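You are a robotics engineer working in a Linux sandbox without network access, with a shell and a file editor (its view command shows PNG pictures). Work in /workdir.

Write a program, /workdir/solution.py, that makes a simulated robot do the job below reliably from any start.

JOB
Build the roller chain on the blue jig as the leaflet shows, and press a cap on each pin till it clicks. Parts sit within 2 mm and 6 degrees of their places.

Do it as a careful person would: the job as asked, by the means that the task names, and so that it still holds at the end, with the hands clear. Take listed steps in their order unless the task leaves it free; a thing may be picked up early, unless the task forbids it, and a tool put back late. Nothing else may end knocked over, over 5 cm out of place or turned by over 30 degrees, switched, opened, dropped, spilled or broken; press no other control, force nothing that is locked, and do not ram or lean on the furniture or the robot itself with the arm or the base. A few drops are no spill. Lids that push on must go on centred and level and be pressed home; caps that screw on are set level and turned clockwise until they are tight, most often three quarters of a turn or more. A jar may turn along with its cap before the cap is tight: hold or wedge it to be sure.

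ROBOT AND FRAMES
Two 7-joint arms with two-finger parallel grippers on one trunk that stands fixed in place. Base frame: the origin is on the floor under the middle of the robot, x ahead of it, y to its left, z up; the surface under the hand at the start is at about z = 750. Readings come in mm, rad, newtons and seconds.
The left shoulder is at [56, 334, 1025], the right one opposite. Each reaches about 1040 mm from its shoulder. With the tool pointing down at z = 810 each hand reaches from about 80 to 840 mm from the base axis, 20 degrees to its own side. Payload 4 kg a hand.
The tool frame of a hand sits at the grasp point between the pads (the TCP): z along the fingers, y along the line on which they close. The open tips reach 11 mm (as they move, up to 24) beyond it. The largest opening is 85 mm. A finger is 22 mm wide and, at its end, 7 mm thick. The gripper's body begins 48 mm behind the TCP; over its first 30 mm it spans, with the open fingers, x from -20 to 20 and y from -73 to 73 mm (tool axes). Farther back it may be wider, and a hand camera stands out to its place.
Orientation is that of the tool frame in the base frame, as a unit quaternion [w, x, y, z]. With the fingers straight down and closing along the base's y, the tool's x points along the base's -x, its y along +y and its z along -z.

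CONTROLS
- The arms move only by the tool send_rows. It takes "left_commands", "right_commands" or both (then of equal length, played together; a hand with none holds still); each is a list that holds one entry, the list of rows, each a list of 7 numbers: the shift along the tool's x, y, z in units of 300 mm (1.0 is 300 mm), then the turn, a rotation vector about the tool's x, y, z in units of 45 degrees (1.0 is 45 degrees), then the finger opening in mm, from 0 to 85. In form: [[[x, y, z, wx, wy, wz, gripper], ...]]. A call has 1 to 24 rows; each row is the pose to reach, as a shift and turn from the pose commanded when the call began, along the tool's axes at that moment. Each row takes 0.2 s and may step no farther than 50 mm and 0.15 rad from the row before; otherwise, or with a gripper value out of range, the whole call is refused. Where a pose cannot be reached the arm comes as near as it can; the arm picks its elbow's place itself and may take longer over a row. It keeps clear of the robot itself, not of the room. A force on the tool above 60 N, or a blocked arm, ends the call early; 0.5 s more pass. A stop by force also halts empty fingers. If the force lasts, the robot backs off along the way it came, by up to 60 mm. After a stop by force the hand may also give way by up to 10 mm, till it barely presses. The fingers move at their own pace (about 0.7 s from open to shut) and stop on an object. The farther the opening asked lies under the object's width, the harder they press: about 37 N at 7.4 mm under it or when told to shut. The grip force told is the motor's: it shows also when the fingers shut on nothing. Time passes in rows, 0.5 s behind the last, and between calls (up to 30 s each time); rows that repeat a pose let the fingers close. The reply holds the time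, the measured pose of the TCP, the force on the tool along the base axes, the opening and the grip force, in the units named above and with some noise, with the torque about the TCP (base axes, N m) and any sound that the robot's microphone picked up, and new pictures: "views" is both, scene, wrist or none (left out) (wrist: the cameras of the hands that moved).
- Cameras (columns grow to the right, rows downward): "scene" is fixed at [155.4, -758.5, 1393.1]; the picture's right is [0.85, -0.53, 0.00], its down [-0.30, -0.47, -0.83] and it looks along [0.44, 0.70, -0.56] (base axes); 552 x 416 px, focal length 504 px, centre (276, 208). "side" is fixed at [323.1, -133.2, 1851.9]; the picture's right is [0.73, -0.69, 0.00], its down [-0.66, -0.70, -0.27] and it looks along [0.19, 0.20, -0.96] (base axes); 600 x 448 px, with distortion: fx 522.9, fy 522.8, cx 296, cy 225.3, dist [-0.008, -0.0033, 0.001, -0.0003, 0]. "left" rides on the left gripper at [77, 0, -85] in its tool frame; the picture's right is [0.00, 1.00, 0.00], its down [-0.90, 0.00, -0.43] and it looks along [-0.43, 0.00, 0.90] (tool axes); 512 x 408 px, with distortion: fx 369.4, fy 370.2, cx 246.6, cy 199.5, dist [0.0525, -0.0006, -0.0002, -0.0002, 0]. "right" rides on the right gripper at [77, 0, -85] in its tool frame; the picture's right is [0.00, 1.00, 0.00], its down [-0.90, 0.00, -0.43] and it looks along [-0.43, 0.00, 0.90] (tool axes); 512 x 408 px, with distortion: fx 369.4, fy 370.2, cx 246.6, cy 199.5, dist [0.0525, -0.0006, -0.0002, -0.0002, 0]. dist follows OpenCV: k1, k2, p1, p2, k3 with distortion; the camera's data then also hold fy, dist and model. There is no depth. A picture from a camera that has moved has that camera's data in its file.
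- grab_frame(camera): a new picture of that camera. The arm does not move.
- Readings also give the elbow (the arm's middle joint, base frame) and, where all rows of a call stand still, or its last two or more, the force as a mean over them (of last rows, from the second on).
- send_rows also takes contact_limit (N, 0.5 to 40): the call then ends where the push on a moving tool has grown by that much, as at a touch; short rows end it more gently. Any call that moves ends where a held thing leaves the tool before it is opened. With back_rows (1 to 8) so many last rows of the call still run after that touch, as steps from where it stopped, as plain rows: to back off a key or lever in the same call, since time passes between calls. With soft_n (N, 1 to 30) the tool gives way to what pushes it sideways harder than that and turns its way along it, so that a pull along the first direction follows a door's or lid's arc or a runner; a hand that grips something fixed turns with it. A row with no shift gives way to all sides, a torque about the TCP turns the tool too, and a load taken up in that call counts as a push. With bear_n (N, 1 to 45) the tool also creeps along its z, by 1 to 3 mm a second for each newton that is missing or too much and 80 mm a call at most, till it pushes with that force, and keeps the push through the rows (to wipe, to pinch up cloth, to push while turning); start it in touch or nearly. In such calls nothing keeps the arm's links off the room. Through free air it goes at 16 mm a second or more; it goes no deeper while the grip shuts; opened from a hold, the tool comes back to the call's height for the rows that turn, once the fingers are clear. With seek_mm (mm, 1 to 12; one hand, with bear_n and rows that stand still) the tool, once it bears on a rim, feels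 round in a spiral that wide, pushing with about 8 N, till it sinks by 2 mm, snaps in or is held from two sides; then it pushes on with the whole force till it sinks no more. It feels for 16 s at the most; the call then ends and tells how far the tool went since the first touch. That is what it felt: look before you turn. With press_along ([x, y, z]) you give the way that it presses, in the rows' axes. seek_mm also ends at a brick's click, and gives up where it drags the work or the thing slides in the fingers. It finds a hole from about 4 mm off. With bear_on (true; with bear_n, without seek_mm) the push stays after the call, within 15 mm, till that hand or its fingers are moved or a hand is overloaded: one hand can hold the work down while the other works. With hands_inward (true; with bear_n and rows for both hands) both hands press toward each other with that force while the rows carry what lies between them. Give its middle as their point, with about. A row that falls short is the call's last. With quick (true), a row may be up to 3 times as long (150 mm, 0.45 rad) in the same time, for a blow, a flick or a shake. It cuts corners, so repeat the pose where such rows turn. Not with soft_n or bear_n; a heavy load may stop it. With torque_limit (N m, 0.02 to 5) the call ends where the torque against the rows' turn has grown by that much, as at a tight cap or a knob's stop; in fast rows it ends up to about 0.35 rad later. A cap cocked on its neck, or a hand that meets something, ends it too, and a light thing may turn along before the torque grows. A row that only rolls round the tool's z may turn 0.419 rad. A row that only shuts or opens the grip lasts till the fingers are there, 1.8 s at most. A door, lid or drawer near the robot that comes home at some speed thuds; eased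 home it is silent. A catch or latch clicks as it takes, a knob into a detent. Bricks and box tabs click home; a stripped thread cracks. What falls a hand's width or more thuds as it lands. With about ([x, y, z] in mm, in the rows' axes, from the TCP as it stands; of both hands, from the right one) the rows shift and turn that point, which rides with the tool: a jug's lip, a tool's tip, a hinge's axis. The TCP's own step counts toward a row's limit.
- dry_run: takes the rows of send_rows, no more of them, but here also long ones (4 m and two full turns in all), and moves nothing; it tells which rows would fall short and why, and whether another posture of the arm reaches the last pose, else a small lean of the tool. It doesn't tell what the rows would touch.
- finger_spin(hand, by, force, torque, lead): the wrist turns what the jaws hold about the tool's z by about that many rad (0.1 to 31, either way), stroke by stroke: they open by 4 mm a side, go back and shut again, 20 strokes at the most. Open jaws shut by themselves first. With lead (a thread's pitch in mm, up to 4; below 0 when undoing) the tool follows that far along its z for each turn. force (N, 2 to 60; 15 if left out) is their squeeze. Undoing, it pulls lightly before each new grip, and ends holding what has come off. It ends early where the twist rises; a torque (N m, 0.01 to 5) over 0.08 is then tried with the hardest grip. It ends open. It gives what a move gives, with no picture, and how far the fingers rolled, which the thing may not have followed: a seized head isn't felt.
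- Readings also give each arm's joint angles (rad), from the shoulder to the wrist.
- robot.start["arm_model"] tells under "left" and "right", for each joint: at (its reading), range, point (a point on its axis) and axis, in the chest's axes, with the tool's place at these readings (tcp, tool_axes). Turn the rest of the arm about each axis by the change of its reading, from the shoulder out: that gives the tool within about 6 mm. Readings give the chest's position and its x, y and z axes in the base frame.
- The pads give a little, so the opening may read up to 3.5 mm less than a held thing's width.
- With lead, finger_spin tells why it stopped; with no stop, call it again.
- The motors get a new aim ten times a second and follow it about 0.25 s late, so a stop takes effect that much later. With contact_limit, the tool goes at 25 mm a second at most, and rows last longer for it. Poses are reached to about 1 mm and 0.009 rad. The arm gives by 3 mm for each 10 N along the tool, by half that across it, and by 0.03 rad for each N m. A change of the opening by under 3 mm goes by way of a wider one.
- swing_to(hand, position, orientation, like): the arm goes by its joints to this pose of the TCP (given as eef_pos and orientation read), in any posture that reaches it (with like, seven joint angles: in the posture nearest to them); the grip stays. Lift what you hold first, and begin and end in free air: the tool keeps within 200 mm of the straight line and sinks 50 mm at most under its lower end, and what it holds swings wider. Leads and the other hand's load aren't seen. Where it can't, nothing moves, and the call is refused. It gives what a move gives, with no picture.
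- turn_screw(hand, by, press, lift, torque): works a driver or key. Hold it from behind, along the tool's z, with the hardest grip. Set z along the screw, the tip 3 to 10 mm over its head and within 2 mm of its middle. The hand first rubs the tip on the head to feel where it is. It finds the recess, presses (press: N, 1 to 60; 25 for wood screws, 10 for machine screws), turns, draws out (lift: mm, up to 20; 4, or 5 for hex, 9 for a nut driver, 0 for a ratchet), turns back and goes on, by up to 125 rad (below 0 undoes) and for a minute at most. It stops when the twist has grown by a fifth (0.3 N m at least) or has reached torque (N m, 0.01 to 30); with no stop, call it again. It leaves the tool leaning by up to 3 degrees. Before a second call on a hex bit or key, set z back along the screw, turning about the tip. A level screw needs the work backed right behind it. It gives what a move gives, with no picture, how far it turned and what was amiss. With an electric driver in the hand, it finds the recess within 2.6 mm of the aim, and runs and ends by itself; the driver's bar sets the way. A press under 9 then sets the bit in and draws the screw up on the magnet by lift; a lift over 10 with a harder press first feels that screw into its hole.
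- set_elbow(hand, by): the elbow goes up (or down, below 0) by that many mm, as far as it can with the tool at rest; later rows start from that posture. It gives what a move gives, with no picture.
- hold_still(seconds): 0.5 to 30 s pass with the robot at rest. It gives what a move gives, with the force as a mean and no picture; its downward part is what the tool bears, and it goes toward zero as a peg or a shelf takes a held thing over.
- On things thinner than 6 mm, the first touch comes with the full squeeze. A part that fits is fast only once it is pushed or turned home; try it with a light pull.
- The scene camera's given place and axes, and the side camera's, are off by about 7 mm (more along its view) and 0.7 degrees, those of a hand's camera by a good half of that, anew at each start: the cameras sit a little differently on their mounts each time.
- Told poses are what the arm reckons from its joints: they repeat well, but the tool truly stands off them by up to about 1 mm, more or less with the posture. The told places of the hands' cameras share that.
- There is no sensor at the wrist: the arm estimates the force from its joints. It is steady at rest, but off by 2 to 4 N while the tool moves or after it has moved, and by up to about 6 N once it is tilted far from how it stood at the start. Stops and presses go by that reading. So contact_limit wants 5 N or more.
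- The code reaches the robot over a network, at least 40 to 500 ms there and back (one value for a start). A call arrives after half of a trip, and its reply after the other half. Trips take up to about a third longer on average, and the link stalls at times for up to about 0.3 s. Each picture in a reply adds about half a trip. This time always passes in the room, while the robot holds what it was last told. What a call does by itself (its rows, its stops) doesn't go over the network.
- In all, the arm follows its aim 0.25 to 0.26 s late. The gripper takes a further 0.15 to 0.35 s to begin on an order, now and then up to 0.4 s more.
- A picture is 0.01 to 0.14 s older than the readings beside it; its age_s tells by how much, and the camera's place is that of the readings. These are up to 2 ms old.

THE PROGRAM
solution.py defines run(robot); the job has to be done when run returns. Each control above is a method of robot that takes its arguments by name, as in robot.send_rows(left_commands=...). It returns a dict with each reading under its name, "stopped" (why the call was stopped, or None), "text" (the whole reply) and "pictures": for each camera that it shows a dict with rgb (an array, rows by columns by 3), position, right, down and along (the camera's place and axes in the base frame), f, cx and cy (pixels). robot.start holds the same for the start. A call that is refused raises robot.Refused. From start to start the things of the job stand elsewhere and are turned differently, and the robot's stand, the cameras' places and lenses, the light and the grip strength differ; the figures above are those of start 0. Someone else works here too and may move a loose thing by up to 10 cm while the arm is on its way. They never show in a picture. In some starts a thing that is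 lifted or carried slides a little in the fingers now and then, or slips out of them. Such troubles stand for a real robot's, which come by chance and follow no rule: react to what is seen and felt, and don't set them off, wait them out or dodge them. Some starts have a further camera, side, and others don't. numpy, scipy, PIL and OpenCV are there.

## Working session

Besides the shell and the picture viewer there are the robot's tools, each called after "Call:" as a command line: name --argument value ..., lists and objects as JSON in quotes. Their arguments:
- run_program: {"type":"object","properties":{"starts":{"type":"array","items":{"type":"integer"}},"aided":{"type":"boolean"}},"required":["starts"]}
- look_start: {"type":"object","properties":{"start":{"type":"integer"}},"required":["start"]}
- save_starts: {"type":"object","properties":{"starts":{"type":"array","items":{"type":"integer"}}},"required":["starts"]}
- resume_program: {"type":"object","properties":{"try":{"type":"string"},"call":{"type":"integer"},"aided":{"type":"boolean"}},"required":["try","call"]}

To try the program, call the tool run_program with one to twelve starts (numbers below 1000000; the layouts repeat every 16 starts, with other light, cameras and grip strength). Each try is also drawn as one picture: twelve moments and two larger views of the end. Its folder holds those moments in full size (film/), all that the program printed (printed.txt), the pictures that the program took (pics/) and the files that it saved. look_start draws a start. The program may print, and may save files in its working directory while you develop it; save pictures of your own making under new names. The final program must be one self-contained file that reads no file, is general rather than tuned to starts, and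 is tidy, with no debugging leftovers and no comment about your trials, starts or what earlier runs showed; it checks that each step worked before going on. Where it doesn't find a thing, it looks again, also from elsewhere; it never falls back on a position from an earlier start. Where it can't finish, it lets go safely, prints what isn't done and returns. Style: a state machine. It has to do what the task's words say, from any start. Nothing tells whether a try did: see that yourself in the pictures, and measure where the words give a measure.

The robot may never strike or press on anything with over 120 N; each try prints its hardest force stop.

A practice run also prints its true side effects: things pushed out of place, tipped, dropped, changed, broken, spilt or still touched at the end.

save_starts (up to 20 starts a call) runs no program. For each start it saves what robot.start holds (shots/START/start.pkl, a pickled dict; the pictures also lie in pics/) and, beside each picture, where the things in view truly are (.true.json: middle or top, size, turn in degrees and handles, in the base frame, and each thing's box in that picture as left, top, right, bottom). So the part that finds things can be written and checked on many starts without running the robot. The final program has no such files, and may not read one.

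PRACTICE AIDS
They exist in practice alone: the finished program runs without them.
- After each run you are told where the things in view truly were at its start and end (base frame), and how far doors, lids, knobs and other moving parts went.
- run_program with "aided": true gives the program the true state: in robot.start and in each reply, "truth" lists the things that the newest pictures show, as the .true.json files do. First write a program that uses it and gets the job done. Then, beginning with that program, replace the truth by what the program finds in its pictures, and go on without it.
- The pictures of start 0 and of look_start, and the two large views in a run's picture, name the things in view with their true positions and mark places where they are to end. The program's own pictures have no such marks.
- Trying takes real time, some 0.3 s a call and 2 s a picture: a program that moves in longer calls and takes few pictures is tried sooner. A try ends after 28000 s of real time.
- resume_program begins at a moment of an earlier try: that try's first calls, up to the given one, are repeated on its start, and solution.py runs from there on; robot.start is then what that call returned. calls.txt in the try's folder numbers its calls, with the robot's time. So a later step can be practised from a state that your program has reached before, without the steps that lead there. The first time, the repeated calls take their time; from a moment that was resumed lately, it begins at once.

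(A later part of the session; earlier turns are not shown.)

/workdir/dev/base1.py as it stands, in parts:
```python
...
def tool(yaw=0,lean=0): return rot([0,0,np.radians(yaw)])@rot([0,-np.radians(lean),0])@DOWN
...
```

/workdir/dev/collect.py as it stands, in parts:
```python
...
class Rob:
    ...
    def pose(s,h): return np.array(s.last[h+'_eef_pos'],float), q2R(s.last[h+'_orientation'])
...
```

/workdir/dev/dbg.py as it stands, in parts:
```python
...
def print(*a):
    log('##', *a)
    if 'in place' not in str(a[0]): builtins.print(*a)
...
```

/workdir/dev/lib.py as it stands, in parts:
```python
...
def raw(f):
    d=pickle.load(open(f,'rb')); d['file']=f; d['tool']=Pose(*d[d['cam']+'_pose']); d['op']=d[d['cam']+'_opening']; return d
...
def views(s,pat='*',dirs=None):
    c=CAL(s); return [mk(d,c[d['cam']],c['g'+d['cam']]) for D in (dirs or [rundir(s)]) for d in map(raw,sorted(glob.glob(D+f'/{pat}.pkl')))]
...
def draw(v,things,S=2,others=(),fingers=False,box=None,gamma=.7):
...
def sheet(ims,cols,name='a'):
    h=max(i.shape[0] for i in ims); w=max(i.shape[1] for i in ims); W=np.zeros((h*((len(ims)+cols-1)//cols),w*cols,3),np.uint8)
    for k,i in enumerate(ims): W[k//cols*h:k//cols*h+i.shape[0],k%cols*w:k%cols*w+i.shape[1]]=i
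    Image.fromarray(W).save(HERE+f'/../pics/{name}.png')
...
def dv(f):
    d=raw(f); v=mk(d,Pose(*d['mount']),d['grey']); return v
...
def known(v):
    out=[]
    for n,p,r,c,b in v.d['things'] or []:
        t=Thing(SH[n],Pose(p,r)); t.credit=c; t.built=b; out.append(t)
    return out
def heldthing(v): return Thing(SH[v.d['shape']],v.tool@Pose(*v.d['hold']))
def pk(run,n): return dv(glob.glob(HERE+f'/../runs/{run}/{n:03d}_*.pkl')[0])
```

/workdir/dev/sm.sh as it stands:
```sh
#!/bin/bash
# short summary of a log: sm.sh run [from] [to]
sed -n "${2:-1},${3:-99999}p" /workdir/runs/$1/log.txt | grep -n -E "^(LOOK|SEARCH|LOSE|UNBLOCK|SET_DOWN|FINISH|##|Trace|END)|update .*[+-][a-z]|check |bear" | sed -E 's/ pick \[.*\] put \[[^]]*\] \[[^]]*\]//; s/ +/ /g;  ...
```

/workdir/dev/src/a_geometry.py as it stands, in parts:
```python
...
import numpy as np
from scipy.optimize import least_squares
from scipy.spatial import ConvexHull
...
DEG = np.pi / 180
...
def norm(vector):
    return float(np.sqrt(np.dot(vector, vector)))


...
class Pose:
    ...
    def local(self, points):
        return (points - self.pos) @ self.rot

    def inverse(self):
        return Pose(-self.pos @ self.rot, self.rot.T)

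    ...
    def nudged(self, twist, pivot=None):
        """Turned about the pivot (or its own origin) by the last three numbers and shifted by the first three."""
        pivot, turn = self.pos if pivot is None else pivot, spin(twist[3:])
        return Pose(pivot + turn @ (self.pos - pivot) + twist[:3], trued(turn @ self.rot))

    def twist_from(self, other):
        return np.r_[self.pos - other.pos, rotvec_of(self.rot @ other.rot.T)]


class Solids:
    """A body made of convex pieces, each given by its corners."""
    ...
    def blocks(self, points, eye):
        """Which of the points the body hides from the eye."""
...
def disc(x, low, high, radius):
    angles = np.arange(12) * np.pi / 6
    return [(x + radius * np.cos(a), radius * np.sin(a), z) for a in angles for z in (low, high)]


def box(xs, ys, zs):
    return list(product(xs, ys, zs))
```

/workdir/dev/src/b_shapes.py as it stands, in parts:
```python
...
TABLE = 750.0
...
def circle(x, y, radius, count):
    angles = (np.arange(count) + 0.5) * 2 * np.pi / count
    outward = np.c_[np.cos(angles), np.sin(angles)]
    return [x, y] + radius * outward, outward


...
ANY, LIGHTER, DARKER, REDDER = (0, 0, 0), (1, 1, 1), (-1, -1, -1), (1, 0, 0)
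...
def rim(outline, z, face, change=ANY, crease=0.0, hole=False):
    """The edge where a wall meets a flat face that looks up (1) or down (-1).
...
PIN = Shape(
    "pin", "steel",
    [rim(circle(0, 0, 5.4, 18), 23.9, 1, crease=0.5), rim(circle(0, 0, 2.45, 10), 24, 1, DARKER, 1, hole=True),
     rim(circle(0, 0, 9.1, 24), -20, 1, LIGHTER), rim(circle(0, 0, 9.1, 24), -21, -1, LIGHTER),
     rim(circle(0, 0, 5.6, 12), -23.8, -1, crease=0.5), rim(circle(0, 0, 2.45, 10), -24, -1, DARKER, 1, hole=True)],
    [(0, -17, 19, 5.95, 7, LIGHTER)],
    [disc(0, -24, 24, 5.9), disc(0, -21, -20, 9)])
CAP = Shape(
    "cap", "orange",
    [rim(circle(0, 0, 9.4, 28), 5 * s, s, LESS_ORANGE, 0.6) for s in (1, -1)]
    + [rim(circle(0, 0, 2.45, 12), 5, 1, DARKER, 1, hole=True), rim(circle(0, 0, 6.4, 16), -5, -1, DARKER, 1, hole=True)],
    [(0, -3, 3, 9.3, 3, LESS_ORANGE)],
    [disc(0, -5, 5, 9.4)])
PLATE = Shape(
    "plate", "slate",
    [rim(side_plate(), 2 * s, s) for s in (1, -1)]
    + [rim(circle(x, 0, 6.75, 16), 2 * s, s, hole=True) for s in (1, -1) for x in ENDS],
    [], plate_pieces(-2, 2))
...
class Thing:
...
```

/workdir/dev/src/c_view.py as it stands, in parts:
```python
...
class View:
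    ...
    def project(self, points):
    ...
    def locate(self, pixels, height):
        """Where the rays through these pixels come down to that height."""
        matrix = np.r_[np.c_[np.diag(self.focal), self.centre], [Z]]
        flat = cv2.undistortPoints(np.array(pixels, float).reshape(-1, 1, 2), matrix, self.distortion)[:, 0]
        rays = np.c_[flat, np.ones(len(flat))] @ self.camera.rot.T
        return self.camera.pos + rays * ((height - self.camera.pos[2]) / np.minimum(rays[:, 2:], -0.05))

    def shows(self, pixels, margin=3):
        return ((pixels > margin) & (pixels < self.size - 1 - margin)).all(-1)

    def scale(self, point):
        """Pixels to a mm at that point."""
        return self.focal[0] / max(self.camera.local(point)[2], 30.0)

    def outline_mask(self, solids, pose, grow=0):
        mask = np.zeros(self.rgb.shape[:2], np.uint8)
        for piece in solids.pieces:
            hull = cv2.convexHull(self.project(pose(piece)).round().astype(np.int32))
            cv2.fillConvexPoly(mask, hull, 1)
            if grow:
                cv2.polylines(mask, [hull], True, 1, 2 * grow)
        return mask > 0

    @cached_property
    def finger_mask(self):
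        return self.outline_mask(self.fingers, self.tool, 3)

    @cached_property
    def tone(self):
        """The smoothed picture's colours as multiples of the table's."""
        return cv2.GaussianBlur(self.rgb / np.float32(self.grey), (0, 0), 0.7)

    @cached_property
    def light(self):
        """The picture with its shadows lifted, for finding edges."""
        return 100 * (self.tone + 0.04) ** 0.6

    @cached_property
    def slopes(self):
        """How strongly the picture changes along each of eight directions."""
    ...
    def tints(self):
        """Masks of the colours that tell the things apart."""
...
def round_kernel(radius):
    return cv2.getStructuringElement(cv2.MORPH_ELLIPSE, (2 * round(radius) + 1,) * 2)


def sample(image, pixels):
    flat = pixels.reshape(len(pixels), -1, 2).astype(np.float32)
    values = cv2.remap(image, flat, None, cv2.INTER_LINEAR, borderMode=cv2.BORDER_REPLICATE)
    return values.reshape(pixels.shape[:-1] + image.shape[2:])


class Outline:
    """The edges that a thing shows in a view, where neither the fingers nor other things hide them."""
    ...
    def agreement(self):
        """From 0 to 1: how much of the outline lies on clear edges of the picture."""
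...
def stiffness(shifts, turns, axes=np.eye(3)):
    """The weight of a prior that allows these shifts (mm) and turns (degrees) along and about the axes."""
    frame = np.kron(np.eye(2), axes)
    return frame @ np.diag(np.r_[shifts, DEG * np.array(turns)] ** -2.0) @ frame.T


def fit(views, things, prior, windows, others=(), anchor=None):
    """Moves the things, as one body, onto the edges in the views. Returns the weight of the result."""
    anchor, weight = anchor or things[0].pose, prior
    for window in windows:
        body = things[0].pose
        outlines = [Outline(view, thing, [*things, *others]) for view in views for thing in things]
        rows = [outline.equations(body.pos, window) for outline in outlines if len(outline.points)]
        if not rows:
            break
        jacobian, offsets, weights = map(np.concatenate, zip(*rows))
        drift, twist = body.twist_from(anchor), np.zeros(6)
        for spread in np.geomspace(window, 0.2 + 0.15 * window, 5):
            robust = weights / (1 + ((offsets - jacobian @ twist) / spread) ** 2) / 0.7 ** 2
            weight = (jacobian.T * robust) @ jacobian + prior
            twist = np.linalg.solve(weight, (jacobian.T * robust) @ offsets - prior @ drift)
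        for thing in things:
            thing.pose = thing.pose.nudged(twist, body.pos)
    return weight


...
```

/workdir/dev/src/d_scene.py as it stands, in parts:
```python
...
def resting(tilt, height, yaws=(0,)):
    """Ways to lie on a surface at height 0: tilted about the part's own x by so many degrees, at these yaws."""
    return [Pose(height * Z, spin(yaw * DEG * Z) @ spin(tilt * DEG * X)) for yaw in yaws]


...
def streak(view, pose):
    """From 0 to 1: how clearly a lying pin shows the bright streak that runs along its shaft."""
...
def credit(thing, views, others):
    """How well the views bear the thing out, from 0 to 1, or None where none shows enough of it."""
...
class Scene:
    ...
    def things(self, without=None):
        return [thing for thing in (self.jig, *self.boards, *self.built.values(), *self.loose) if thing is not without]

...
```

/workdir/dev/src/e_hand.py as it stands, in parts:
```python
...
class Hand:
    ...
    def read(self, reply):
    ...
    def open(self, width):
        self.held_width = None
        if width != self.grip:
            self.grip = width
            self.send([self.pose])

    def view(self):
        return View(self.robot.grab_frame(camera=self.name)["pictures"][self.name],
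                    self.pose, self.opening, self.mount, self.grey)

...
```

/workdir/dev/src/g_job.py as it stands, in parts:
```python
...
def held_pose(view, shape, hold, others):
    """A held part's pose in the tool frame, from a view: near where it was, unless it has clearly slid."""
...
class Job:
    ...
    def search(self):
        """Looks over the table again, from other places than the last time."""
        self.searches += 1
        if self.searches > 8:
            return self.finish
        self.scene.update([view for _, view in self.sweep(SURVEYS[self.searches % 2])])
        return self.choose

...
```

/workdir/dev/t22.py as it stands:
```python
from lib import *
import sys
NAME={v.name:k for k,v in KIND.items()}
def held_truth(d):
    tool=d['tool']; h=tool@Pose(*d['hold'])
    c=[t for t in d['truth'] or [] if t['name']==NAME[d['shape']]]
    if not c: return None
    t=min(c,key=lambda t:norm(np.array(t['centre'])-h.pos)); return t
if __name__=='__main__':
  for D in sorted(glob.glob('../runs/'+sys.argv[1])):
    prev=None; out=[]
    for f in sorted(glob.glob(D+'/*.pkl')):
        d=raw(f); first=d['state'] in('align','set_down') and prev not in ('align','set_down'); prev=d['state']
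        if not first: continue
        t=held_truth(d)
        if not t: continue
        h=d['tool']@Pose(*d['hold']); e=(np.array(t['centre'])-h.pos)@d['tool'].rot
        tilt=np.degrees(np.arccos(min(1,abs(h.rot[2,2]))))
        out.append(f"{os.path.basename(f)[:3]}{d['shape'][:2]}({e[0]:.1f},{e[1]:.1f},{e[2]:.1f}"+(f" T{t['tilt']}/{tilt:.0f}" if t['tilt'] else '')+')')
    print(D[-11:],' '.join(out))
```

```bash
cd /workdir; grep -n -B7 -A9 "^LOSE" runs/013_start2/log.txt | cut -c1-200; echo; W=120 dev/sm.sh 013_start5 | tail -22
```

```text
209-GRASP plate[ 573. -369.  770.]t0c0.66 r pick [ 573.2 -368.8  793. ] [155.  -0.  -0.] put [ 540.1 -140.5  790.8] [-90.  -0.   0.] lower plate 1 cost 1.2
210-  126 t222 send r [ 574.9 -369.1  868.5] [155.   0.   0.] op36.1 F[-1  0  0]   
211-  127 t223 send r [ 573.1 -368.8  802.2] [155.   0.   0.] op36.1 F[ 0 -1  0]   
212-  128 t224 send r [ 573.5 -369.5  793.6] [155.  -0.  -0.] op36.1 F[-2  0  2] cont7  
213-  129 t225 send r [ 573.3 -369.2  793.1] [155.  -0.  -0.] op19.9 F[-2  0  0]   
214-CARRY 
215-  130 t227 send r [ 568.1 -330.7  854. ] [174.   0.  -0.] op0.0 F[-1  0 -1]  stopped in row 8 (right hand): the held thing left the tool; the commanded pose is now the measured one 
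216:LOSE 
217-## A plate slipped out of the fingers.
218-  131 t228 send r [ 567.2 -331.1  874.2] [174.  -0.  -0.] op0.0 F[-1 -1 -1]   
219-  132 t229 send r [ 590.  -328.6  952.2] [-180.    0.    0.] op0.0 F[-1 -2 -1]   
220-  133 t231 send r [ 589.8 -329.3  951.9] [180.   0.   0.] op85.1 F[-1 -1 -2]   
221-  134 pic
222-     update 3.7s +plate[ 568. -338.  770.]t0c0.58
223-CHOOSE 
224-LOOK plate[ 568. -338.  770.]t0c0.58 r pick [ 566.6 -342.4  785. ] [76. 24.  0.] put [399.9  84.3 767.1] [-89.  24.   0.] None cost 22.8
225-  135 t238 send r [ 560.2 -371.8  854. ] [76. 24.  0.] op85.1 F[-2 -2  0]   
--
396-GRASP plate[418.   1. 753.]t0c0.73 l pick [417.6   0.9 775.1] [166.   0.  -0.] put [540.  -40.5 825.6] [90.  0. -0.] upper plate 2 cost 0.8
397-  229 t391 send l [419.6   1.3 849.7] [166.   0.   0.] op36.1 F[-1 -1  0]   
398-  230 t392 send l [417.5   1.  785. ] [167.   0.   0.] op36.1 F[-1  2  0]   
399-  231 t393 send l [417.    0.  774.5] [167.  -0.  -0.] op36.1 F[-2 -1  1] cont7  
400-  232 t394 send l [417.7   1.  774.6] [167.  -0.  -0.] op19.9 F[-2 -1  2]   
401-CARRY 
402-  233 t396 send l [448.7 -10.4 852.6] [147.   0.  -0.] op0.0 F[0 1 2]  stopped in row 8 (left hand): the held thing left the tool; the commanded pose is now the measured one 
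403:LOSE 
404-## A plate slipped out of the fingers.
405-  234 t397 send l [448.2  -9.9 872.2] [147.   0.  -0.] op0.0 F[1 0 0]   
406-  235 t398 send l [468.5 -20.  955. ] [150.  -0.   0.] op0.0 F[-1  1  1]   
407-  236 t400 send l [468.2 -19.7 954.9] [150.   0.  -0.] op85.1 F[ 0 -1  1]   
408-  237 pic
409-     update 2.7s +plate[415. -19. 752.]t0c0.70
410-CHOOSE 
411-LOOK plate[415. -19. 752.]t0c0.70 l pick [414.5 -19.5 775. ] [164.  -0.  -0.] put [540.  -40.4 825.9] [90. -0. -0.] upper plate 2 cost 1.0
412-  238 t404 send l [414.9 -20.1 849.7] [164.  -0.  -0.] op85.1 F[-1  1  0]   

430: 242 t435 send r [628.1 -65.4 831.8] [177. -27. -2.] op18.4 F[2 1 0] bear6 seek3 stopped in row 2 (right hand): it s
448: 251 t459 send r [628.2 -66. 831.6] [176. -27. -2.] op18.4 F[3 0 6] bear6 seek3 went: [-3.5, -1.7, -0.3]
452: 253 t477 send r [632.4 -66.4 832.1] [177. -25. -1.] op18.4 F[0 4 5] bear6 seek3 went: [3.4, -0.4, 0.8]
480: check 0.82 [-0.7 -0.2 0.5 -0.2 -0.5 0. ]
483:LOOK cap[ 732. -262. 755.]t0c0.82 r cap 2 cost 0.6
511: check 0.82 [-0.8 -0.4 -0.3 0.3 -0.4 0. ]
512:## cap 2 is in place
514:LOOK cap[804. 127. 755.]t0c0.82 l cap 3 cost 4.8
542: check 0.85 [ 1.2 0.6 -0. 0.8 0.3 -0. ]
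543:## cap 3 is in place
545:LOOK cap[ 761. -120. 755.]t0c0.83 r cap 4 cost 2.6
557:LOOK cap[ 760. -121. 755.]t0c0.78 r cap 4 cost 2.6
561: update 1.3s -cap[ 760. -121. 755.]t0c0.78 +cap[ 779. -173. 755.]t0c0.80
563:LOOK cap[ 779. -173. 755.]t0c0.80 r cap 4 cost 2.9
590: check 0.81 [-0.3 -0.2 0.4 0.2 0.4 -0. ]
591:## cap 4 is in place
593:LOOK cap[640. -65. 812.]t1c0.81 r cap 1 cost 0.5
620: check 0.80 [-0.6 -0.5 -0.7 -0.8 -0.8 -0. ]
621:## cap 1 is in place
623:FINISH 
626:## The chain is built and all four caps have clicked.
627:END 92.762858762
```

```bash
cd /workdir; sed -n '404,482p' runs/013_start5/log.txt | cut -c1-250 | grep -v "^ *[0-9]* pic"; sed -n '596,620p' runs/013_start5/log.txt | cut -c1-200| grep -v "^ *[0-9]* pic"
```

```text
CARRY 
  230 t402 send r [636.8 -65.7 858.1] [-180.   -8.    0.] op18.4 F[ 2  0 -1]   
ALIGN 
     held 0.60 change [  4.7  -0.1  -7.2  -0.4 -32.2  -0.5]
     align err [ -3.7   0.7 -26.3   0.7 -32.3   0. ] jig [ 0.8 -0.4 -0.2]
  232 t404 send r [628.2 -63.6 832.8] [179. -41.  -1.] op18.4 F[-1 -1 10]   
     held 0.72 change [-4.2 -0.1  6.2 -0.4 20.2 -0.3]
     align err [-1.3 -1.1  0.8  0.2 20.8  0.1] jig [1.  0.5 0.1]
  234 t406 send r [632.2 -65.5 831.8] [179. -20.  -1.] op18.4 F[0 1 2]   
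     held 0.63 change [ 0.2  0.   0.2  0.2 -4.8  0.5]
     align err [-0.3  0.5  6.  -0.3 -5.6  0. ] jig [0.6 0.1 0.2]
  236 t407 send r [630.2 -65.7 835.2] [179. -25.  -1.] op18.4 F[ 0  1 -1]   
     held 0.67 change [-0.7 -0.1  0.4 -0.2 -0.3 -0.4]
     align err [ 0.7  0.4  1.6  0.6 -0.3 -0. ] jig [ 0.8 -0.1 -0.4]
INSERT 
  238 t408 send r [630.1 -64.2 835.4] [179. -25.  -1.] op18.4 F[-1  1  0]   
  239 t410 send r [630.6 -65.2 831.8] [179. -25.  -1.] op18.4 F[0 2 2] cont7 CONTACT 
     gap 3.0
  240 t427 send r [628.3 -64.3 831.7] [178. -26.  -1.] op18.4 F[ 4 -2  9] bear6 seek3  the right tool went since the first touch: [-2.5, 0.9, 0.0]
     gap 3.1
  241 t428 send r [628.8 -64.1 831.6] [178. -26.  -2.] op18.4 F[ 2 -3 16] cont12  
     gap 3.0
  242 t435 send r [628.1 -65.4 831.8] [177. -27.  -2.] op18.4 F[2 1 0] bear6 seek3 stopped in row 2 (right hand): it sank and bears again, or is held from two sides; the commanded pose is now the measured one the right tool went since the first touch
     gap 3.2
  243 t436 send r [628.5 -65.2 831.4] [177. -27.  -2.] op18.4 F[ 0  0 10] cont12  
     gap 2.9
  244 t437 send r [627.9 -65.  832. ] [177. -26.  -2.] op18.4 F[2 1 0]   
  245 t437 send r [628.7 -65.  839.9] [177. -27.  -2.] op18.4 F[ 1  1 -1]   
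ALIGN 
     held 0.62 change [-0.2 -0.1  0.2  0.1  0.3  0.2]
     align err [ 1.9  0.2 -2.4 -1.   1.6 -0. ] jig [0.8 0.6 0.2]
  247 t439 send r [630.1 -64.6 837.1] [178. -25.  -1.] op18.4 F[2 1 0]   
     held 0.66 change [-0.1  0.   0.2  0.   0.4  0. ]
     align err [ 0.9 -0.   0.8  0.1  0.4  0. ] jig [0.6 0.4 0. ]
INSERT 
  249 t440 send r [631.6 -65.6 836.6] [178. -25.  -1.] op18.4 F[2 1 0]   
  250 t442 send r [631.4 -64.6 831.8] [177. -25.  -2.] op18.4 F[1 0 0] cont7 CONTACT 
     gap 1.9
  251 t459 send r [628.2 -66.  831.6] [176. -27.  -2.] op18.4 F[3 0 6] bear6 seek3  the right tool went since the first touch: [-3.5, -1.7, -0.3]
     gap 1.9
  252 t460 send r [628.8 -66.  831.4] [177. -27.  -2.] op18.4 F[ 1 -1 15] cont12  
     gap 1.8
  253 t477 send r [632.4 -66.4 832.1] [177. -25.  -1.] op18.4 F[0 4 5] bear6 seek3  the right tool went since the first touch: [3.4, -0.4, 0.8]
     gap 2.2
  254 t478 send r [632.4 -66.4 831.8] [177. -26.  -1.] op18.4 F[-3  2 13] cont12  
     gap 2.0
  255 t479 send r [632.1 -66.3 832. ] [178. -25.  -1.] op18.4 F[1 3 2]   
  256 t480 send r [632.2 -69.4 837.7] [177. -25.  -1.] op18.4 F[1 1 0]   
ALIGN 
     held 0.64 change [-0.1  0.1  0.2  0.   1.7  0.1]
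     align err [-1.4  4.9  0.2  0.3  2.2  0. ] jig [0.4 0.5 0. ]
  258 t481 send r [631.5 -65.2 838.5] [177. -23.  -1.] op18.4 F[ 0 -1 -2]   
     held 0.68 change [-0.  -0.1  0.2  0.3 -0.2  0.5]
     align err [-0.1  0.2  0.  -0.5 -0.1 -0. ] jig [ 0.6  0.  -0. ]
INSERT 
  260 t482 send r [632.  -64.7 836.7] [177. -23.  -1.] op18.4 F[ 0 -1 -1]   
  261 t483 send r [631.2 -64.9 831.9] [177. -24.  -1.] op18.4 F[0 0 1] cont7 CONTACT 
     gap 1.4
  262 t484 send r [631.7 -64.8 831.8] [177. -24.  -1.] op18.4 F[-2 -1  8] cont12  
     gap 1.4
  263 t486 send r [632.  -64.5 831.6] [177. -24.  -1.] op18.4 F[-5 -3 16] cont12  
     gap 1.2
CHECK 
  264 t487 send r [631.7 -64.5 830.9] [177. -24.  -1.] op31.6 F[1 0 1]   
  265 t488 send r [631.5 -64.  866. ] [177. -23.  -1.] op31.6 F[2 0 0]   
  266 t489 send r [631.8 -64.6 875.8] [177. -24.  -1.] op31.6 F[1 2 1]   
  267 t491 send r [631.9 -64.6 875.6] [177. -24.  -1.] op84.7 F[1 2 1]   
     check 0.82 [-0.7 -0.2  0.5 -0.2 -0.5  0. ]
     update 2.7s
CHOOSE 
     update 2.7s
GRASP cap[639. -64. 812.]t1c0.83 r pick [639.4 -64.4 832.4] [177.   0.  -0.] put [639.6 -64.6 831.4] [-180.    1.   -0.] cap 1 cost 0.5
  333 t592 send r [640.4 -65.2 907.3] [163.  -0.  -1.] op35.7 F[2 1 1]   
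  334 t593 send r [638.6 -65.1 847.1] [177.   0.  -0.] op35.7 F[1 1 0]   
  335 t594 send r [639.9 -64.1 832.1] [177.   0.  -0.] op35.7 F[1 1 1] cont7  
  336 t596 send r [640.1 -64.1 832.6] [177.   0.  -0.] op18.4 F[1 1 0]   
CARRY 
  337 t597 send r [639.9 -64.9 858.3] [-180.    1.   -0.] op18.4 F[3 0 0]   
ALIGN 
     held 0.62 change [-0.1 -0.1  0.6 -0.1  2.8  0. ]
     align err [  0.9   0.2 -18.2  -0.4   2.4  -0. ] jig [0.8 0.1 0.4]
  339 t598 send r [641.6 -64.2 840.7] [-180.    3.   -0.] op18.4 F[2 0 1]   
     held 0.67 change [ 0.3 -0.1 -0.2 -0.1  0.8  0. ]
     align err [ 0.  -0.2 -0.2 -0.   1.   0. ] jig [1.  0.5 1.1]
INSERT 
  341 t600 send r [641.6 -64.6 837. ] [-180.    4.    0.] op18.4 F[2 1 1]   
  342 t601 send r [642.3 -64.2 831.3] [-180.    4.   -0.] op18.4 F[ 3 -1  4] cont7  heard: snap
CHECK 
  343 t602 send r [641.6 -63.9 829.5] [-180.    4.   -0.] op31.6 F[3 0 2]   
  344 t603 send r [642.  -63.9 873.5] [-180.    4.   -0.] op31.6 F[2 0 0]   
  345 t605 send r [642.1 -63.7 873.8] [-180.    4.   -0.] op85.3 F[2 0 0]   
     check 0.80 [-0.6 -0.5 -0.7 -0.8 -0.8 -0. ]
```

```bash
cd /workdir/dev; cat > t20.py <<'E'
from lib import *
ims=[]
for run,n in (('013_start5',231),('013_start5',233),('013_start5',276),('013_start0',306),('013_start0',330),('013_start0',347)):
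    v=pk(run,n); t=heldthing(v); ims.append(draw(v,[t],S=3 if t.shape is CAP else 2,box=220)); print(n,Outline(v,t).agreement())
sheet(ims,3)
E
export OMP_NUM_THREADS=1 OPENBLAS_NUM_THREADS=1; python3 t20.py
```

```text
231 0.5257951790875643
233 0.43397364926989
276 0.2662093021946701
306 0.17315422008032222
330 0.18682322052229514
347 0.40517404569297333
```

View /workdir/pics/a.png

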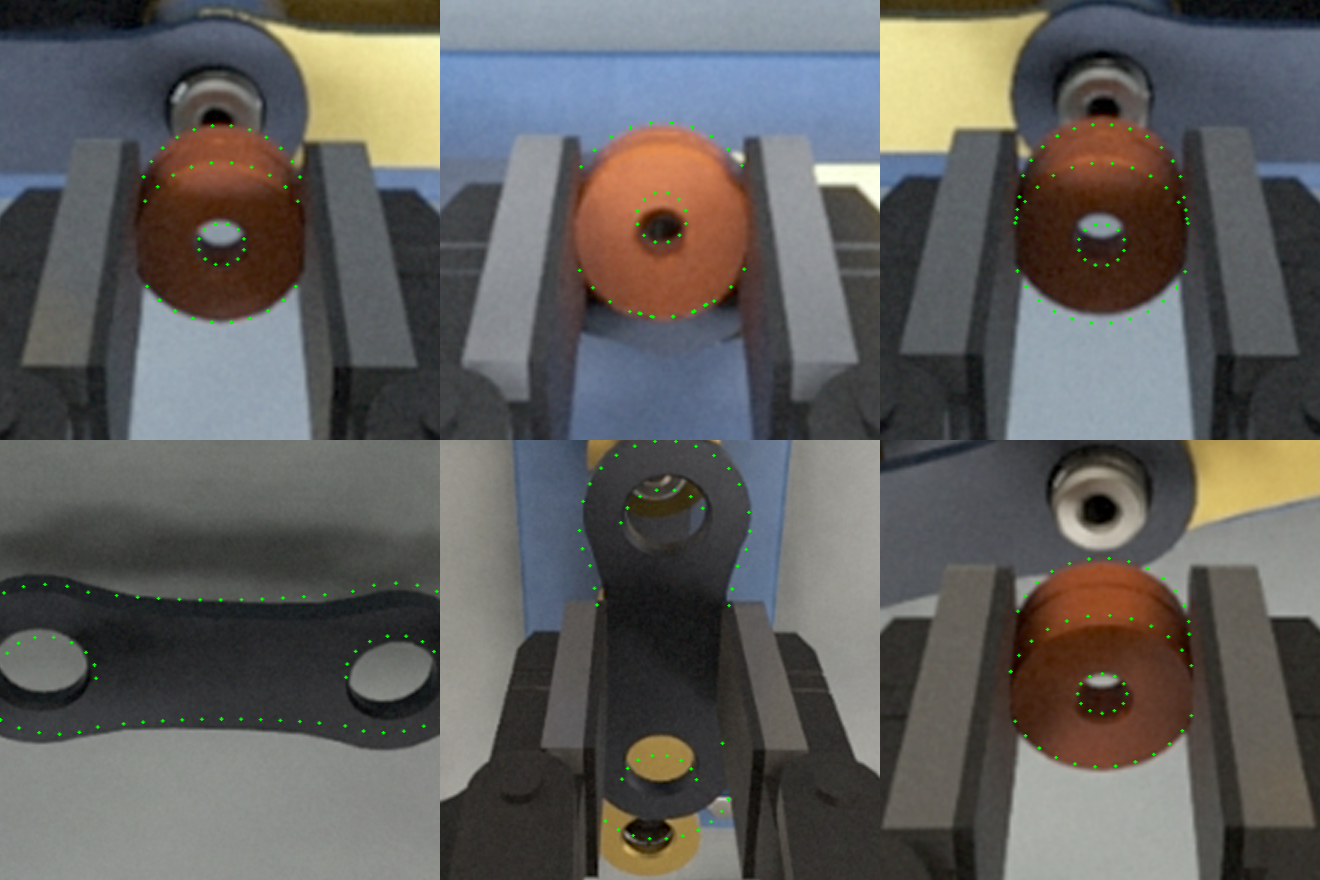

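```bash
cd /workdir/dev; cat > t25.py <<'E'
from lib import *
fs=sorted(glob.glob('../runs/013_start10/*search.pkl'))[:8]
V=[dv(f) for f in fs]; K=known(V[0]); ims=[]
for t in [t for t in K if t.shape is PLATE and t.pose.pos[1]<-280]:
    print(t.pose.pos,t.credit)
    for v in V:
        O=Outline(v,t,K)
        if O.share>.3:
            ins=v.outline_mask(t.shape.solids,t.pose)&~v.finger_mask
            print('  ',v.d['file'][-14:],'%.2f'%O.share,'%.2f'%O.agreement(),'%.2f'%v.tints['slate'][ins].mean(),credit(t,[v],K)); ims.append(draw(v,[t],S=2,box=150))
sheet(ims,4)
E
export OMP_NUM_THREADS=1 OPENBLAS_NUM_THREADS=1; python3 t25.py
```

```text
[ 478.52 -350.58  769.74] 0.6659913351633234
   126_search.pkl 0.96 0.39 0.05 0.05097143252214736
   128_search.pkl 0.63 0.38 0.76 0.3863415109532504
   132_search.pkl 0.59 0.46 0.70 0.44261077382281133
[ 487.35 -297.37  769.84] 0.6425039627880367
   126_search.pkl 0.95 0.36 0.49 0.3530341253857137
   128_search.pkl 0.74 0.49 0.71 0.4949938716779358
   132_search.pkl 0.64 0.31 0.70 0.2861392942924686
```

View /workdir/pics/a.png

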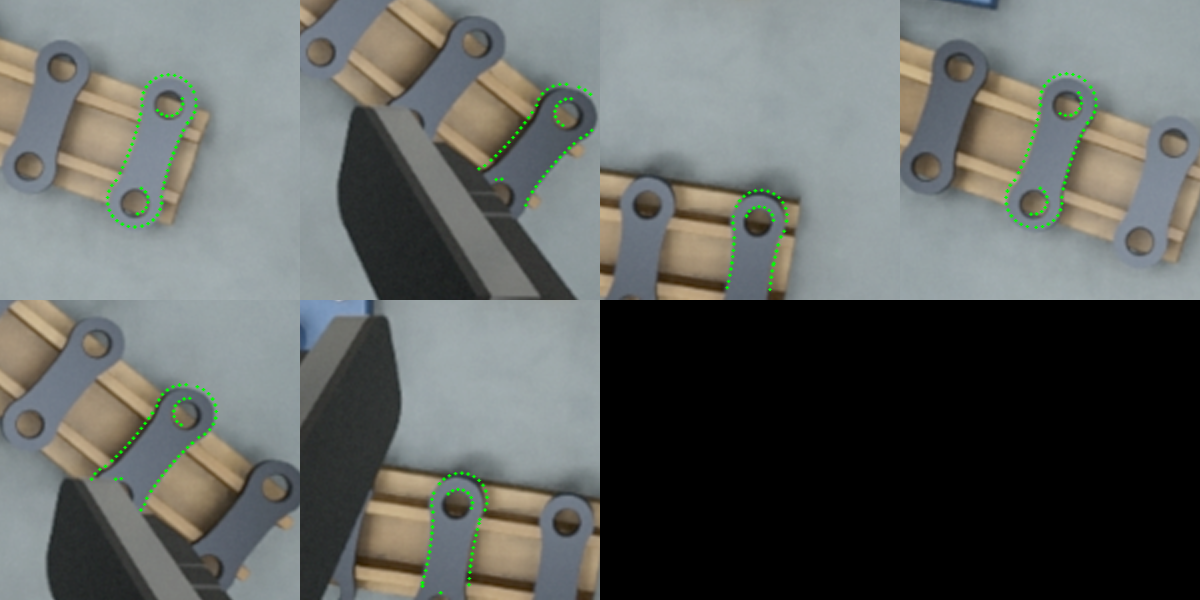

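```bash
cd /workdir/dev; cp -r src src_v1; python3 - <<'E'
def sub(p,a,b,n=1):
    s=open(p).read(); assert s.count(a)>=1,(p,a); open(p,'w').write(s.replace(a,b))
p='src/c_view.py'
sub(p,'''def fit(views, things, prior, windows, others=(), anchor=None):
    """Moves the things, as one body, onto the edges in the views. Returns the weight of the result."""
    anchor, weight = anchor or things[0].pose, prior
''','''def fit(views, things, prior, windows, others=(), anchor=None):
    """Moves the things, as one body, onto the edges in the views. Returns the weight of the result.

    A seventh unknown takes up how far blur moves all edges outward, which would else pass for distance.
    """
    anchor = anchor or things[0].pose
    weight = prior = block_diag(prior, 0.4 ** -2)
''')
sub(p,'''        drift, twist = body.twist_from(anchor), np.zeros(6)
''','''        jacobian = np.c_[jacobian, np.ones(len(offsets))]
        drift, twist = np.r_[body.twist_from(anchor), 0], np.zeros(7)
''')
sub(p,"thing.pose.nudged(twist, body.pos)\n    return weight","thing.pose.nudged(twist[:6], body.pos)\n    return np.linalg.inv(np.linalg.inv(weight)[:6, :6])")
sub(p,'''    @cached_property
    def tints(self):''','''    @cached_property
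    def specks(self):
        """How much darker than its surroundings each thin feature is, as a share of their brightness."""
        brightness = self.tone.mean(2) + 0.04
        kernel = round_kernel(1 + 2.5 * self.scale(self.locate(self.centre, TABLE)[0]))
        return (1 - brightness / cv2.morphologyEx(brightness, cv2.MORPH_CLOSE, kernel)) * ~self.finger_mask

    @cached_property
    def tints(self):''')
sub('src/a_geometry.py',"from scipy.optimize","from scipy.linalg import block_diag\nfrom scipy.optimize")
p='src/b_shapes.py'
sub(p,"circle(0, 0, 5.4, 18)","circle(0, 0, 5.3, 18)"); sub(p,"circle(0, 0, 9.1, 24)","circle(0, 0, 9, 24)"); sub(p,"19, 5.95, 7","19, 5.9, 7")
sub(p,"rim(circle(0, 0, 2.45, 12), 5, 1, DARKER, 1, hole=True)","rim(circle(0, 0, 2.45, 12), 5, 1, crease=1, hole=True)")
E
cat > t26.py <<'E'
from lib import *
def clip_points(view,pose):
    pts=np.c_[circle(0,0,7.7,20)[0],np.full(20,-20.5)]
    return pose(pts[~SHAFT.blocks(pts,pose.local(view.camera.pos))])
SHAFT=Solids([disc(0,-24,24,6.3)])
def darkness(view,pose,shifts):
    return sample(view.specks,view.project(clip_points(view,pose)+shifts[:,None])).mean(1)
G=np.array(box(np.arange(-5,5.1,.5),np.arange(-5,5.1,.5),[0]))
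for D in ('013_start1','013_start10','013_start0'):
    out=[]
    for f in sorted(glob.glob(f'../runs/{D}/*.pkl')):
        if 'align' in f or 'set_' in f: continue
        d=raw(f); L=[t for t in d['truth'] or [] if 'pin' in t['name'] and t['name']!='pin stand' and t['tilt']>60]
        if not L or d['grey'][0]<2: continue
        v=dv(f)
        for t in L:
            c=np.array(t['centre'],float)
            if not v.shows(v.project(c),30): continue
            best=None
            for r in resting(94,0,range(0,360,6)):
                p=Pose(c,r.rot); s=streak(v,p)+darkness(v,p,G[::7]*.5).max()
                if best is None or s>best[0]: best=s,p
            p=best[1]; k=darkness(v,p,G); p=Pose(p.pos+G[k.argmax()],p.rot); T=Thing(PIN,p); O=Outline(v,T,known(v)[:3])
            if O.share>.7: out.append(f"{f[-14:-11]}:sc{v.scale(c):.1f} a{O.agreement():.2f} s{streak(v,p):.2f}/{max(streak(v, p @ Pose(way * Z)) for way in (-42, 38)):.2f} d{k.max():.2f}")
    print(D,' | '.join(out[:22]))
E
export OMP_NUM_THREADS=1 OPENBLAS_NUM_THREADS=1; python3 t26.py; python3 t24.py | tail -4
```

```text
013_start1 _ca:sc1.2 a0.29 s0.79/0.01 d0.35 | _ca:sc2.0 a0.30 s0.80/0.09 d0.37 | _ca:sc1.6 a0.24 s0.79/0.02 d0.38 | _ca:sc1.3 a0.34 s0.76/0.00 d0.44 | _ca:sc1.3 a0.37 s0.81/0.06 d0.51 | 1/0:sc1.8 a0.21 s0.77/0.03 d0.39 | 1/0:sc2.0 a0.26 s0.81/0.04 d0.60 | /10:sc1.9 a0.31 s0.76/0.00 d0.54 | 106:sc1.0 a0.36 s0.81/0.01 d0.32 | 115:sc1.0 a0.28 s0.75/0.00 d0.23 | 1/1:sc2.0 a0.23 s0.81/0.04 d0.61 | 135:sc0.7 a0.37 s0.52/0.02 d0.28 | 137:sc1.0 a0.31 s0.69/0.01 d0.37 | 148:sc1.0 a0.35 s0.81/0.01 d0.31 | 157:sc1.0 a0.24 s0.75/0.01 d0.21 | 1/1:sc2.0 a0.27 s0.80/0.04 d0.58 | 177:sc0.7 a0.28 s0.54/0.05 d0.30 | 179:sc1.0 a0.34 s0.70/0.01 d0.38 | 190:sc1.0 a0.38 s0.81/0.00 d0.33 | 199:sc1.0 a0.26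 s0.75/0.00 d0.30 | 218:sc0.7 a0.31 s0.53/0.02 d0.29 | 220:sc1.0 a0.28 s0.65/0.02 d0.38
013_start10 /07:sc1.8 a0.29 s0.78/0.00 d0.38 | 0/0:sc1.9 a0.16 s0.75/0.21 d0.38 | /09:sc2.0 a0.13 s0.78/0.00 d0.40 | /11:sc1.8 a0.24 s0.71/0.00 d0.42 | /11:sc1.9 a0.32 s0.85/0.00 d0.52 | 121:sc1.0 a0.26 s0.71/0.00 d0.28 | 128:sc1.0 a0.34 s0.72/0.01 d0.46 | 130:sc1.0 a0.20 s0.64/0.02 d0.38 | 130:sc1.0 a0.39 s0.82/0.00 d0.35 | 139:sc1.1 a0.25 s0.58/0.16 d0.44 | 148:sc0.8 a0.14 s0.34/0.00 d0.28 | 148:sc0.8 a0.37 s0.56/0.01 d0.49 | 150:sc1.1 a0.27 s0.55/0.02 d0.54 | 150:sc1.2 a0.32 s0.77/0.00 d0.41 | 0/1:sc1.9 a0.27 s0.79/0.18 d0.33 | 0/1:sc1.9 a0.32 s0.81/0.06 d0.66 | 0/1:sc1.8 a0.23 s0.71/0.03 d0.72 | /19:sc2.3 a0.23 s0.67/0.06 d0.42 | 207:sc1.0 a0.23 s0.58/0.00 d0.34 | 216:sc1.0 a0.22 s0.66/0.00 d0.35 | 225:sc1.1 a0.28 s0.52/0.00 d0.47 | 234:sc0.8 a0.14 s0.31/0.00 d0.29
013_start0 /07:sc1.9 a0.24 s0.77/0.00 d0.42 | 0/0:sc1.9 a0.23 s0.82/0.05 d0.36 | 0/0:sc1.9 a0.38 s0.59/0.04 d0.78 | 132:sc1.0 a0.35 s0.71/0.00 d0.46 | 141:sc1.0 a0.34 s0.71/0.02 d0.51 | 0/1:sc1.9 a0.32 s0.58/0.03 d0.78
pin 24 [-0.2   0.03  0.17 -0.01 -0.56 -0.    0.53  0.6 ] [1.09 0.07 1.46 0.15 0.57 0.05 0.09 0.04]
plate 13 [-0.55 -0.    1.01  0.1  -0.62 -0.    0.68  0.7 ] [0.53 0.03 0.98 0.41 0.49 0.07 0.05 0.04]
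link 12 [-0.98  0.    1.42  0.18 -0.56 -0.07  0.53  0.54] [1.03 0.15 1.04 0.37 1.73 0.32 0.06 0.06]
cap 12 [ 0.36  0.01 -0.5   0.36  0.59 -0.01  0.6   0.61] [0.57 0.03 0.74 0.89 1.57 0.24 0.04 0.03]
```

```bash
cd /workdir/dev; cat > ed.py <<'E'
import re
def sub(p,a,b):
    p='/workdir/dev/src/'+p; s=open(p).read(); assert s.count(a)==1,(p,s.count(a),a[:80]); open(p,'w').write(s.replace(a,b))
def between(p,a,b,new):
    """replace from marker a up to (not including) marker b"""
    p='/workdir/dev/src/'+p; s=open(p).read(); i=s.index(a); j=s.index(b,i+1) if b else len(s); open(p,'w').write(s[:i]+new+s[j:])
E
python3 - <<'E'
from ed import *
between('g_job.py','def held_pose','class Job','''def held_pose(view, shape, hold):
    """A held part's pose in the tool frame: as it was gripped, unless the view shows clearly that it has slid."""
    def fitted(guess, shifts, turns, windows):
        part = Thing(shape, view.tool @ guess)
        fit([view], [part], stiffness(shifts, turns, view.tool.rot), windows, anchor=view.tool @ hold)
        return Outline(view, part).agreement(), view.tool.inverse() @ part.pose

    mark, pose = fitted(hold, [2, 0.8, 0.15], [0.4, 0.5, 1.5], (8, 5, 3, 2, 2))
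    if mark < 0.66:
        guesses = [hold.nudged(np.r_[x, 0, z, angle * DEG * Y])
                   for x, z, angle in product((-5, 0, 5), (-3, 3), (-15, -7, 0, 7, 15))]
        better, slid = max((fitted(guess, [3, 0.8, 2], [1, 5, 1.5], (8, 5, 3, 2, 2)) for guess in guesses), key=itemgetter(0))
        if better > max(mark + 0.1, 0.45) and 2.5 < norm(slid.twist_from(pose) * [1, 1, 1, 30, 30, 30]) < 18:
            return slid
    return pose


''')
E
cat > t27.py <<'E'
from lib import *
from t22 import held_truth
from collections import defaultdict
rng=np.random.default_rng(int(sys.argv[1])); R=defaultdict(list)
for D in sorted(glob.glob('../runs/01[23]*'))[int(sys.argv[1])::2]:
    prev=None
    for f in sorted(glob.glob(D+'/*.pkl')):
        st=f[:-4].split('_')[-1]; first=st=='align' and prev!='align'; prev=st
        if not first: continue
        v=dv(f); t=heldthing(v); h=Pose(*v.d['hold']); tr=held_truth(v.d)
        if not tr or abs(tr['centre'][2]-t.pose.pos[2])>1.6 or tr['tilt']>2 or abs(np.linalg.det(h.rot)-1)>1e-4: continue
        fit([v],[t],stiffness([2,.8,.05],[.3,.3,1.5],v.tool.rot),(8,6,4,3,2,2)); true=v.tool.inverse()@t.pose
        foot=[0,0,-t.shape.height/2]
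        for kind,tw in (('none',np.zeros(6)),('shift',np.r_[rng.uniform(-4,4),0,rng.uniform(-5,0),0,0,0]),('turn',np.r_[rng.uniform(-2,2),0,rng.uniform(-3,0),0,rng.choice([-1,1])*rng.uniform(5,15)*DEG,0])):
            e=held_pose(v,t.shape,h.nudged(tw)); d=(e(foot)-true(foot))@v.tool.rot.T
            R[t.shape.name,kind].append([norm(d[:2]),abs(d[2]),norm(e.twist_from(true)[3:])/DEG])
for k in sorted(R): a=np.array(R[k]); print(k,len(a),'med',np.median(a,0),'max',a.max(0))
E
export OMP_NUM_THREADS=1 OPENBLAS_NUM_THREADS=1; time (python3 t27.py 0 > /tmp/a & python3 t27.py 1 > /tmp/b; wait); cat /tmp/a /tmp/b | sort
```

```text
('cap', 'none') 12 med [0.01 0.02 0.11] max [0.04 0.03 0.2 ]
('cap', 'none') 8 med [0.01 0.01 0.11] max [0.02 0.02 0.12]
('cap', 'shift') 12 med [0.74 1.03 0.7 ] max [ 1.36  3.9  11.57]
('cap', 'shift') 8 med [0.36 0.42 1.68] max [ 1.66  4.59 29.61]
('cap', 'turn') 12 med [0.56 1.02 2.6 ] max [ 2.41  2.18 12.84]
('cap', 'turn') 8 med [0.75 0.98 2.81] max [ 2.72  4.44 30.69]
('link', 'none') 11 med [0.04 0.02 0.15] max [3.28 3.37 2.42]
('link', 'none') 9 med [0.08 0.03 0.14] max [0.21 0.08 0.35]
('link', 'shift') 11 med [2.2  1.83 1.85] max [3.33 3.44 2.44]
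('link', 'shift') 9 med [1.09 2.1  1.64] max [2.65 2.82 2.14]
('link', 'turn') 11 med [2.36 1.96 1.9 ] max [ 3.3   3.41 11.66]
('link', 'turn') 9 med [1.1  1.88 1.65] max [2.68 2.28 2.21]
('pin', 'none') 17 med [0.1  0.01 0.21] max [0.33 0.05 0.44]
('pin', 'none') 18 med [0.11 0.02 0.22] max [0.48 0.07 0.67]
('pin', 'shift') 17 med [0.39 1.45 0.75] max [3.12 3.83 2.2 ]
('pin', 'shift') 18 med [0.5  0.98 0.72] max [1.74 4.17 1.53]
('pin', 'turn') 17 med [0.39 1.31 1.04] max [1.27 3.07 3.64]
('pin', 'turn') 18 med [0.33 0.78 0.78] max [6.57 2.22 8.55]
('plate', 'none') 11 med [0.02 0.03 0.03] max [0.05 0.07 0.38]
('plate', 'none') 12 med [0.02 0.02 0.04] max [0.04 0.07 0.2 ]
('plate', 'shift') 11 med [0.39 0.69 0.31] max [0.63 1.75 0.87]
('plate', 'shift') 12 med [0.49 0.67 0.34] max [1.08 1.92 0.96]
('plate', 'turn') 11 med [0.18 0.38 0.34] max [0.69 1.36 0.9 ]
('plate', 'turn') 12 med [0.4  0.63 0.36] max [1.   1.82 0.92]
real	0m34.186s
user	1m6.805s
sys	0m0.199s
```

```bash
cd /workdir/dev; cat > t20.py <<'E'
from lib import *
ims=[]
for run,n in (('013_start6',166),('013_start2',169)):
    v=pk(run,n); t=heldthing(v); fit([v],[t],stiffness([2,.8,.05],[.3,.3,1.5],v.tool.rot),(8,6,4,3,2,2)); im=draw(v,[t],S=3.4); ims.append(im[60:1260,520:1200]); print(n,Outline(v,t).agreement())
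sheet(ims,3)
E
export OMP_NUM_THREADS=1 OPENBLAS_NUM_THREADS=1; python3 t20.py
```

```text
166 0.46421614898121244
169 0.5524089283041195
```

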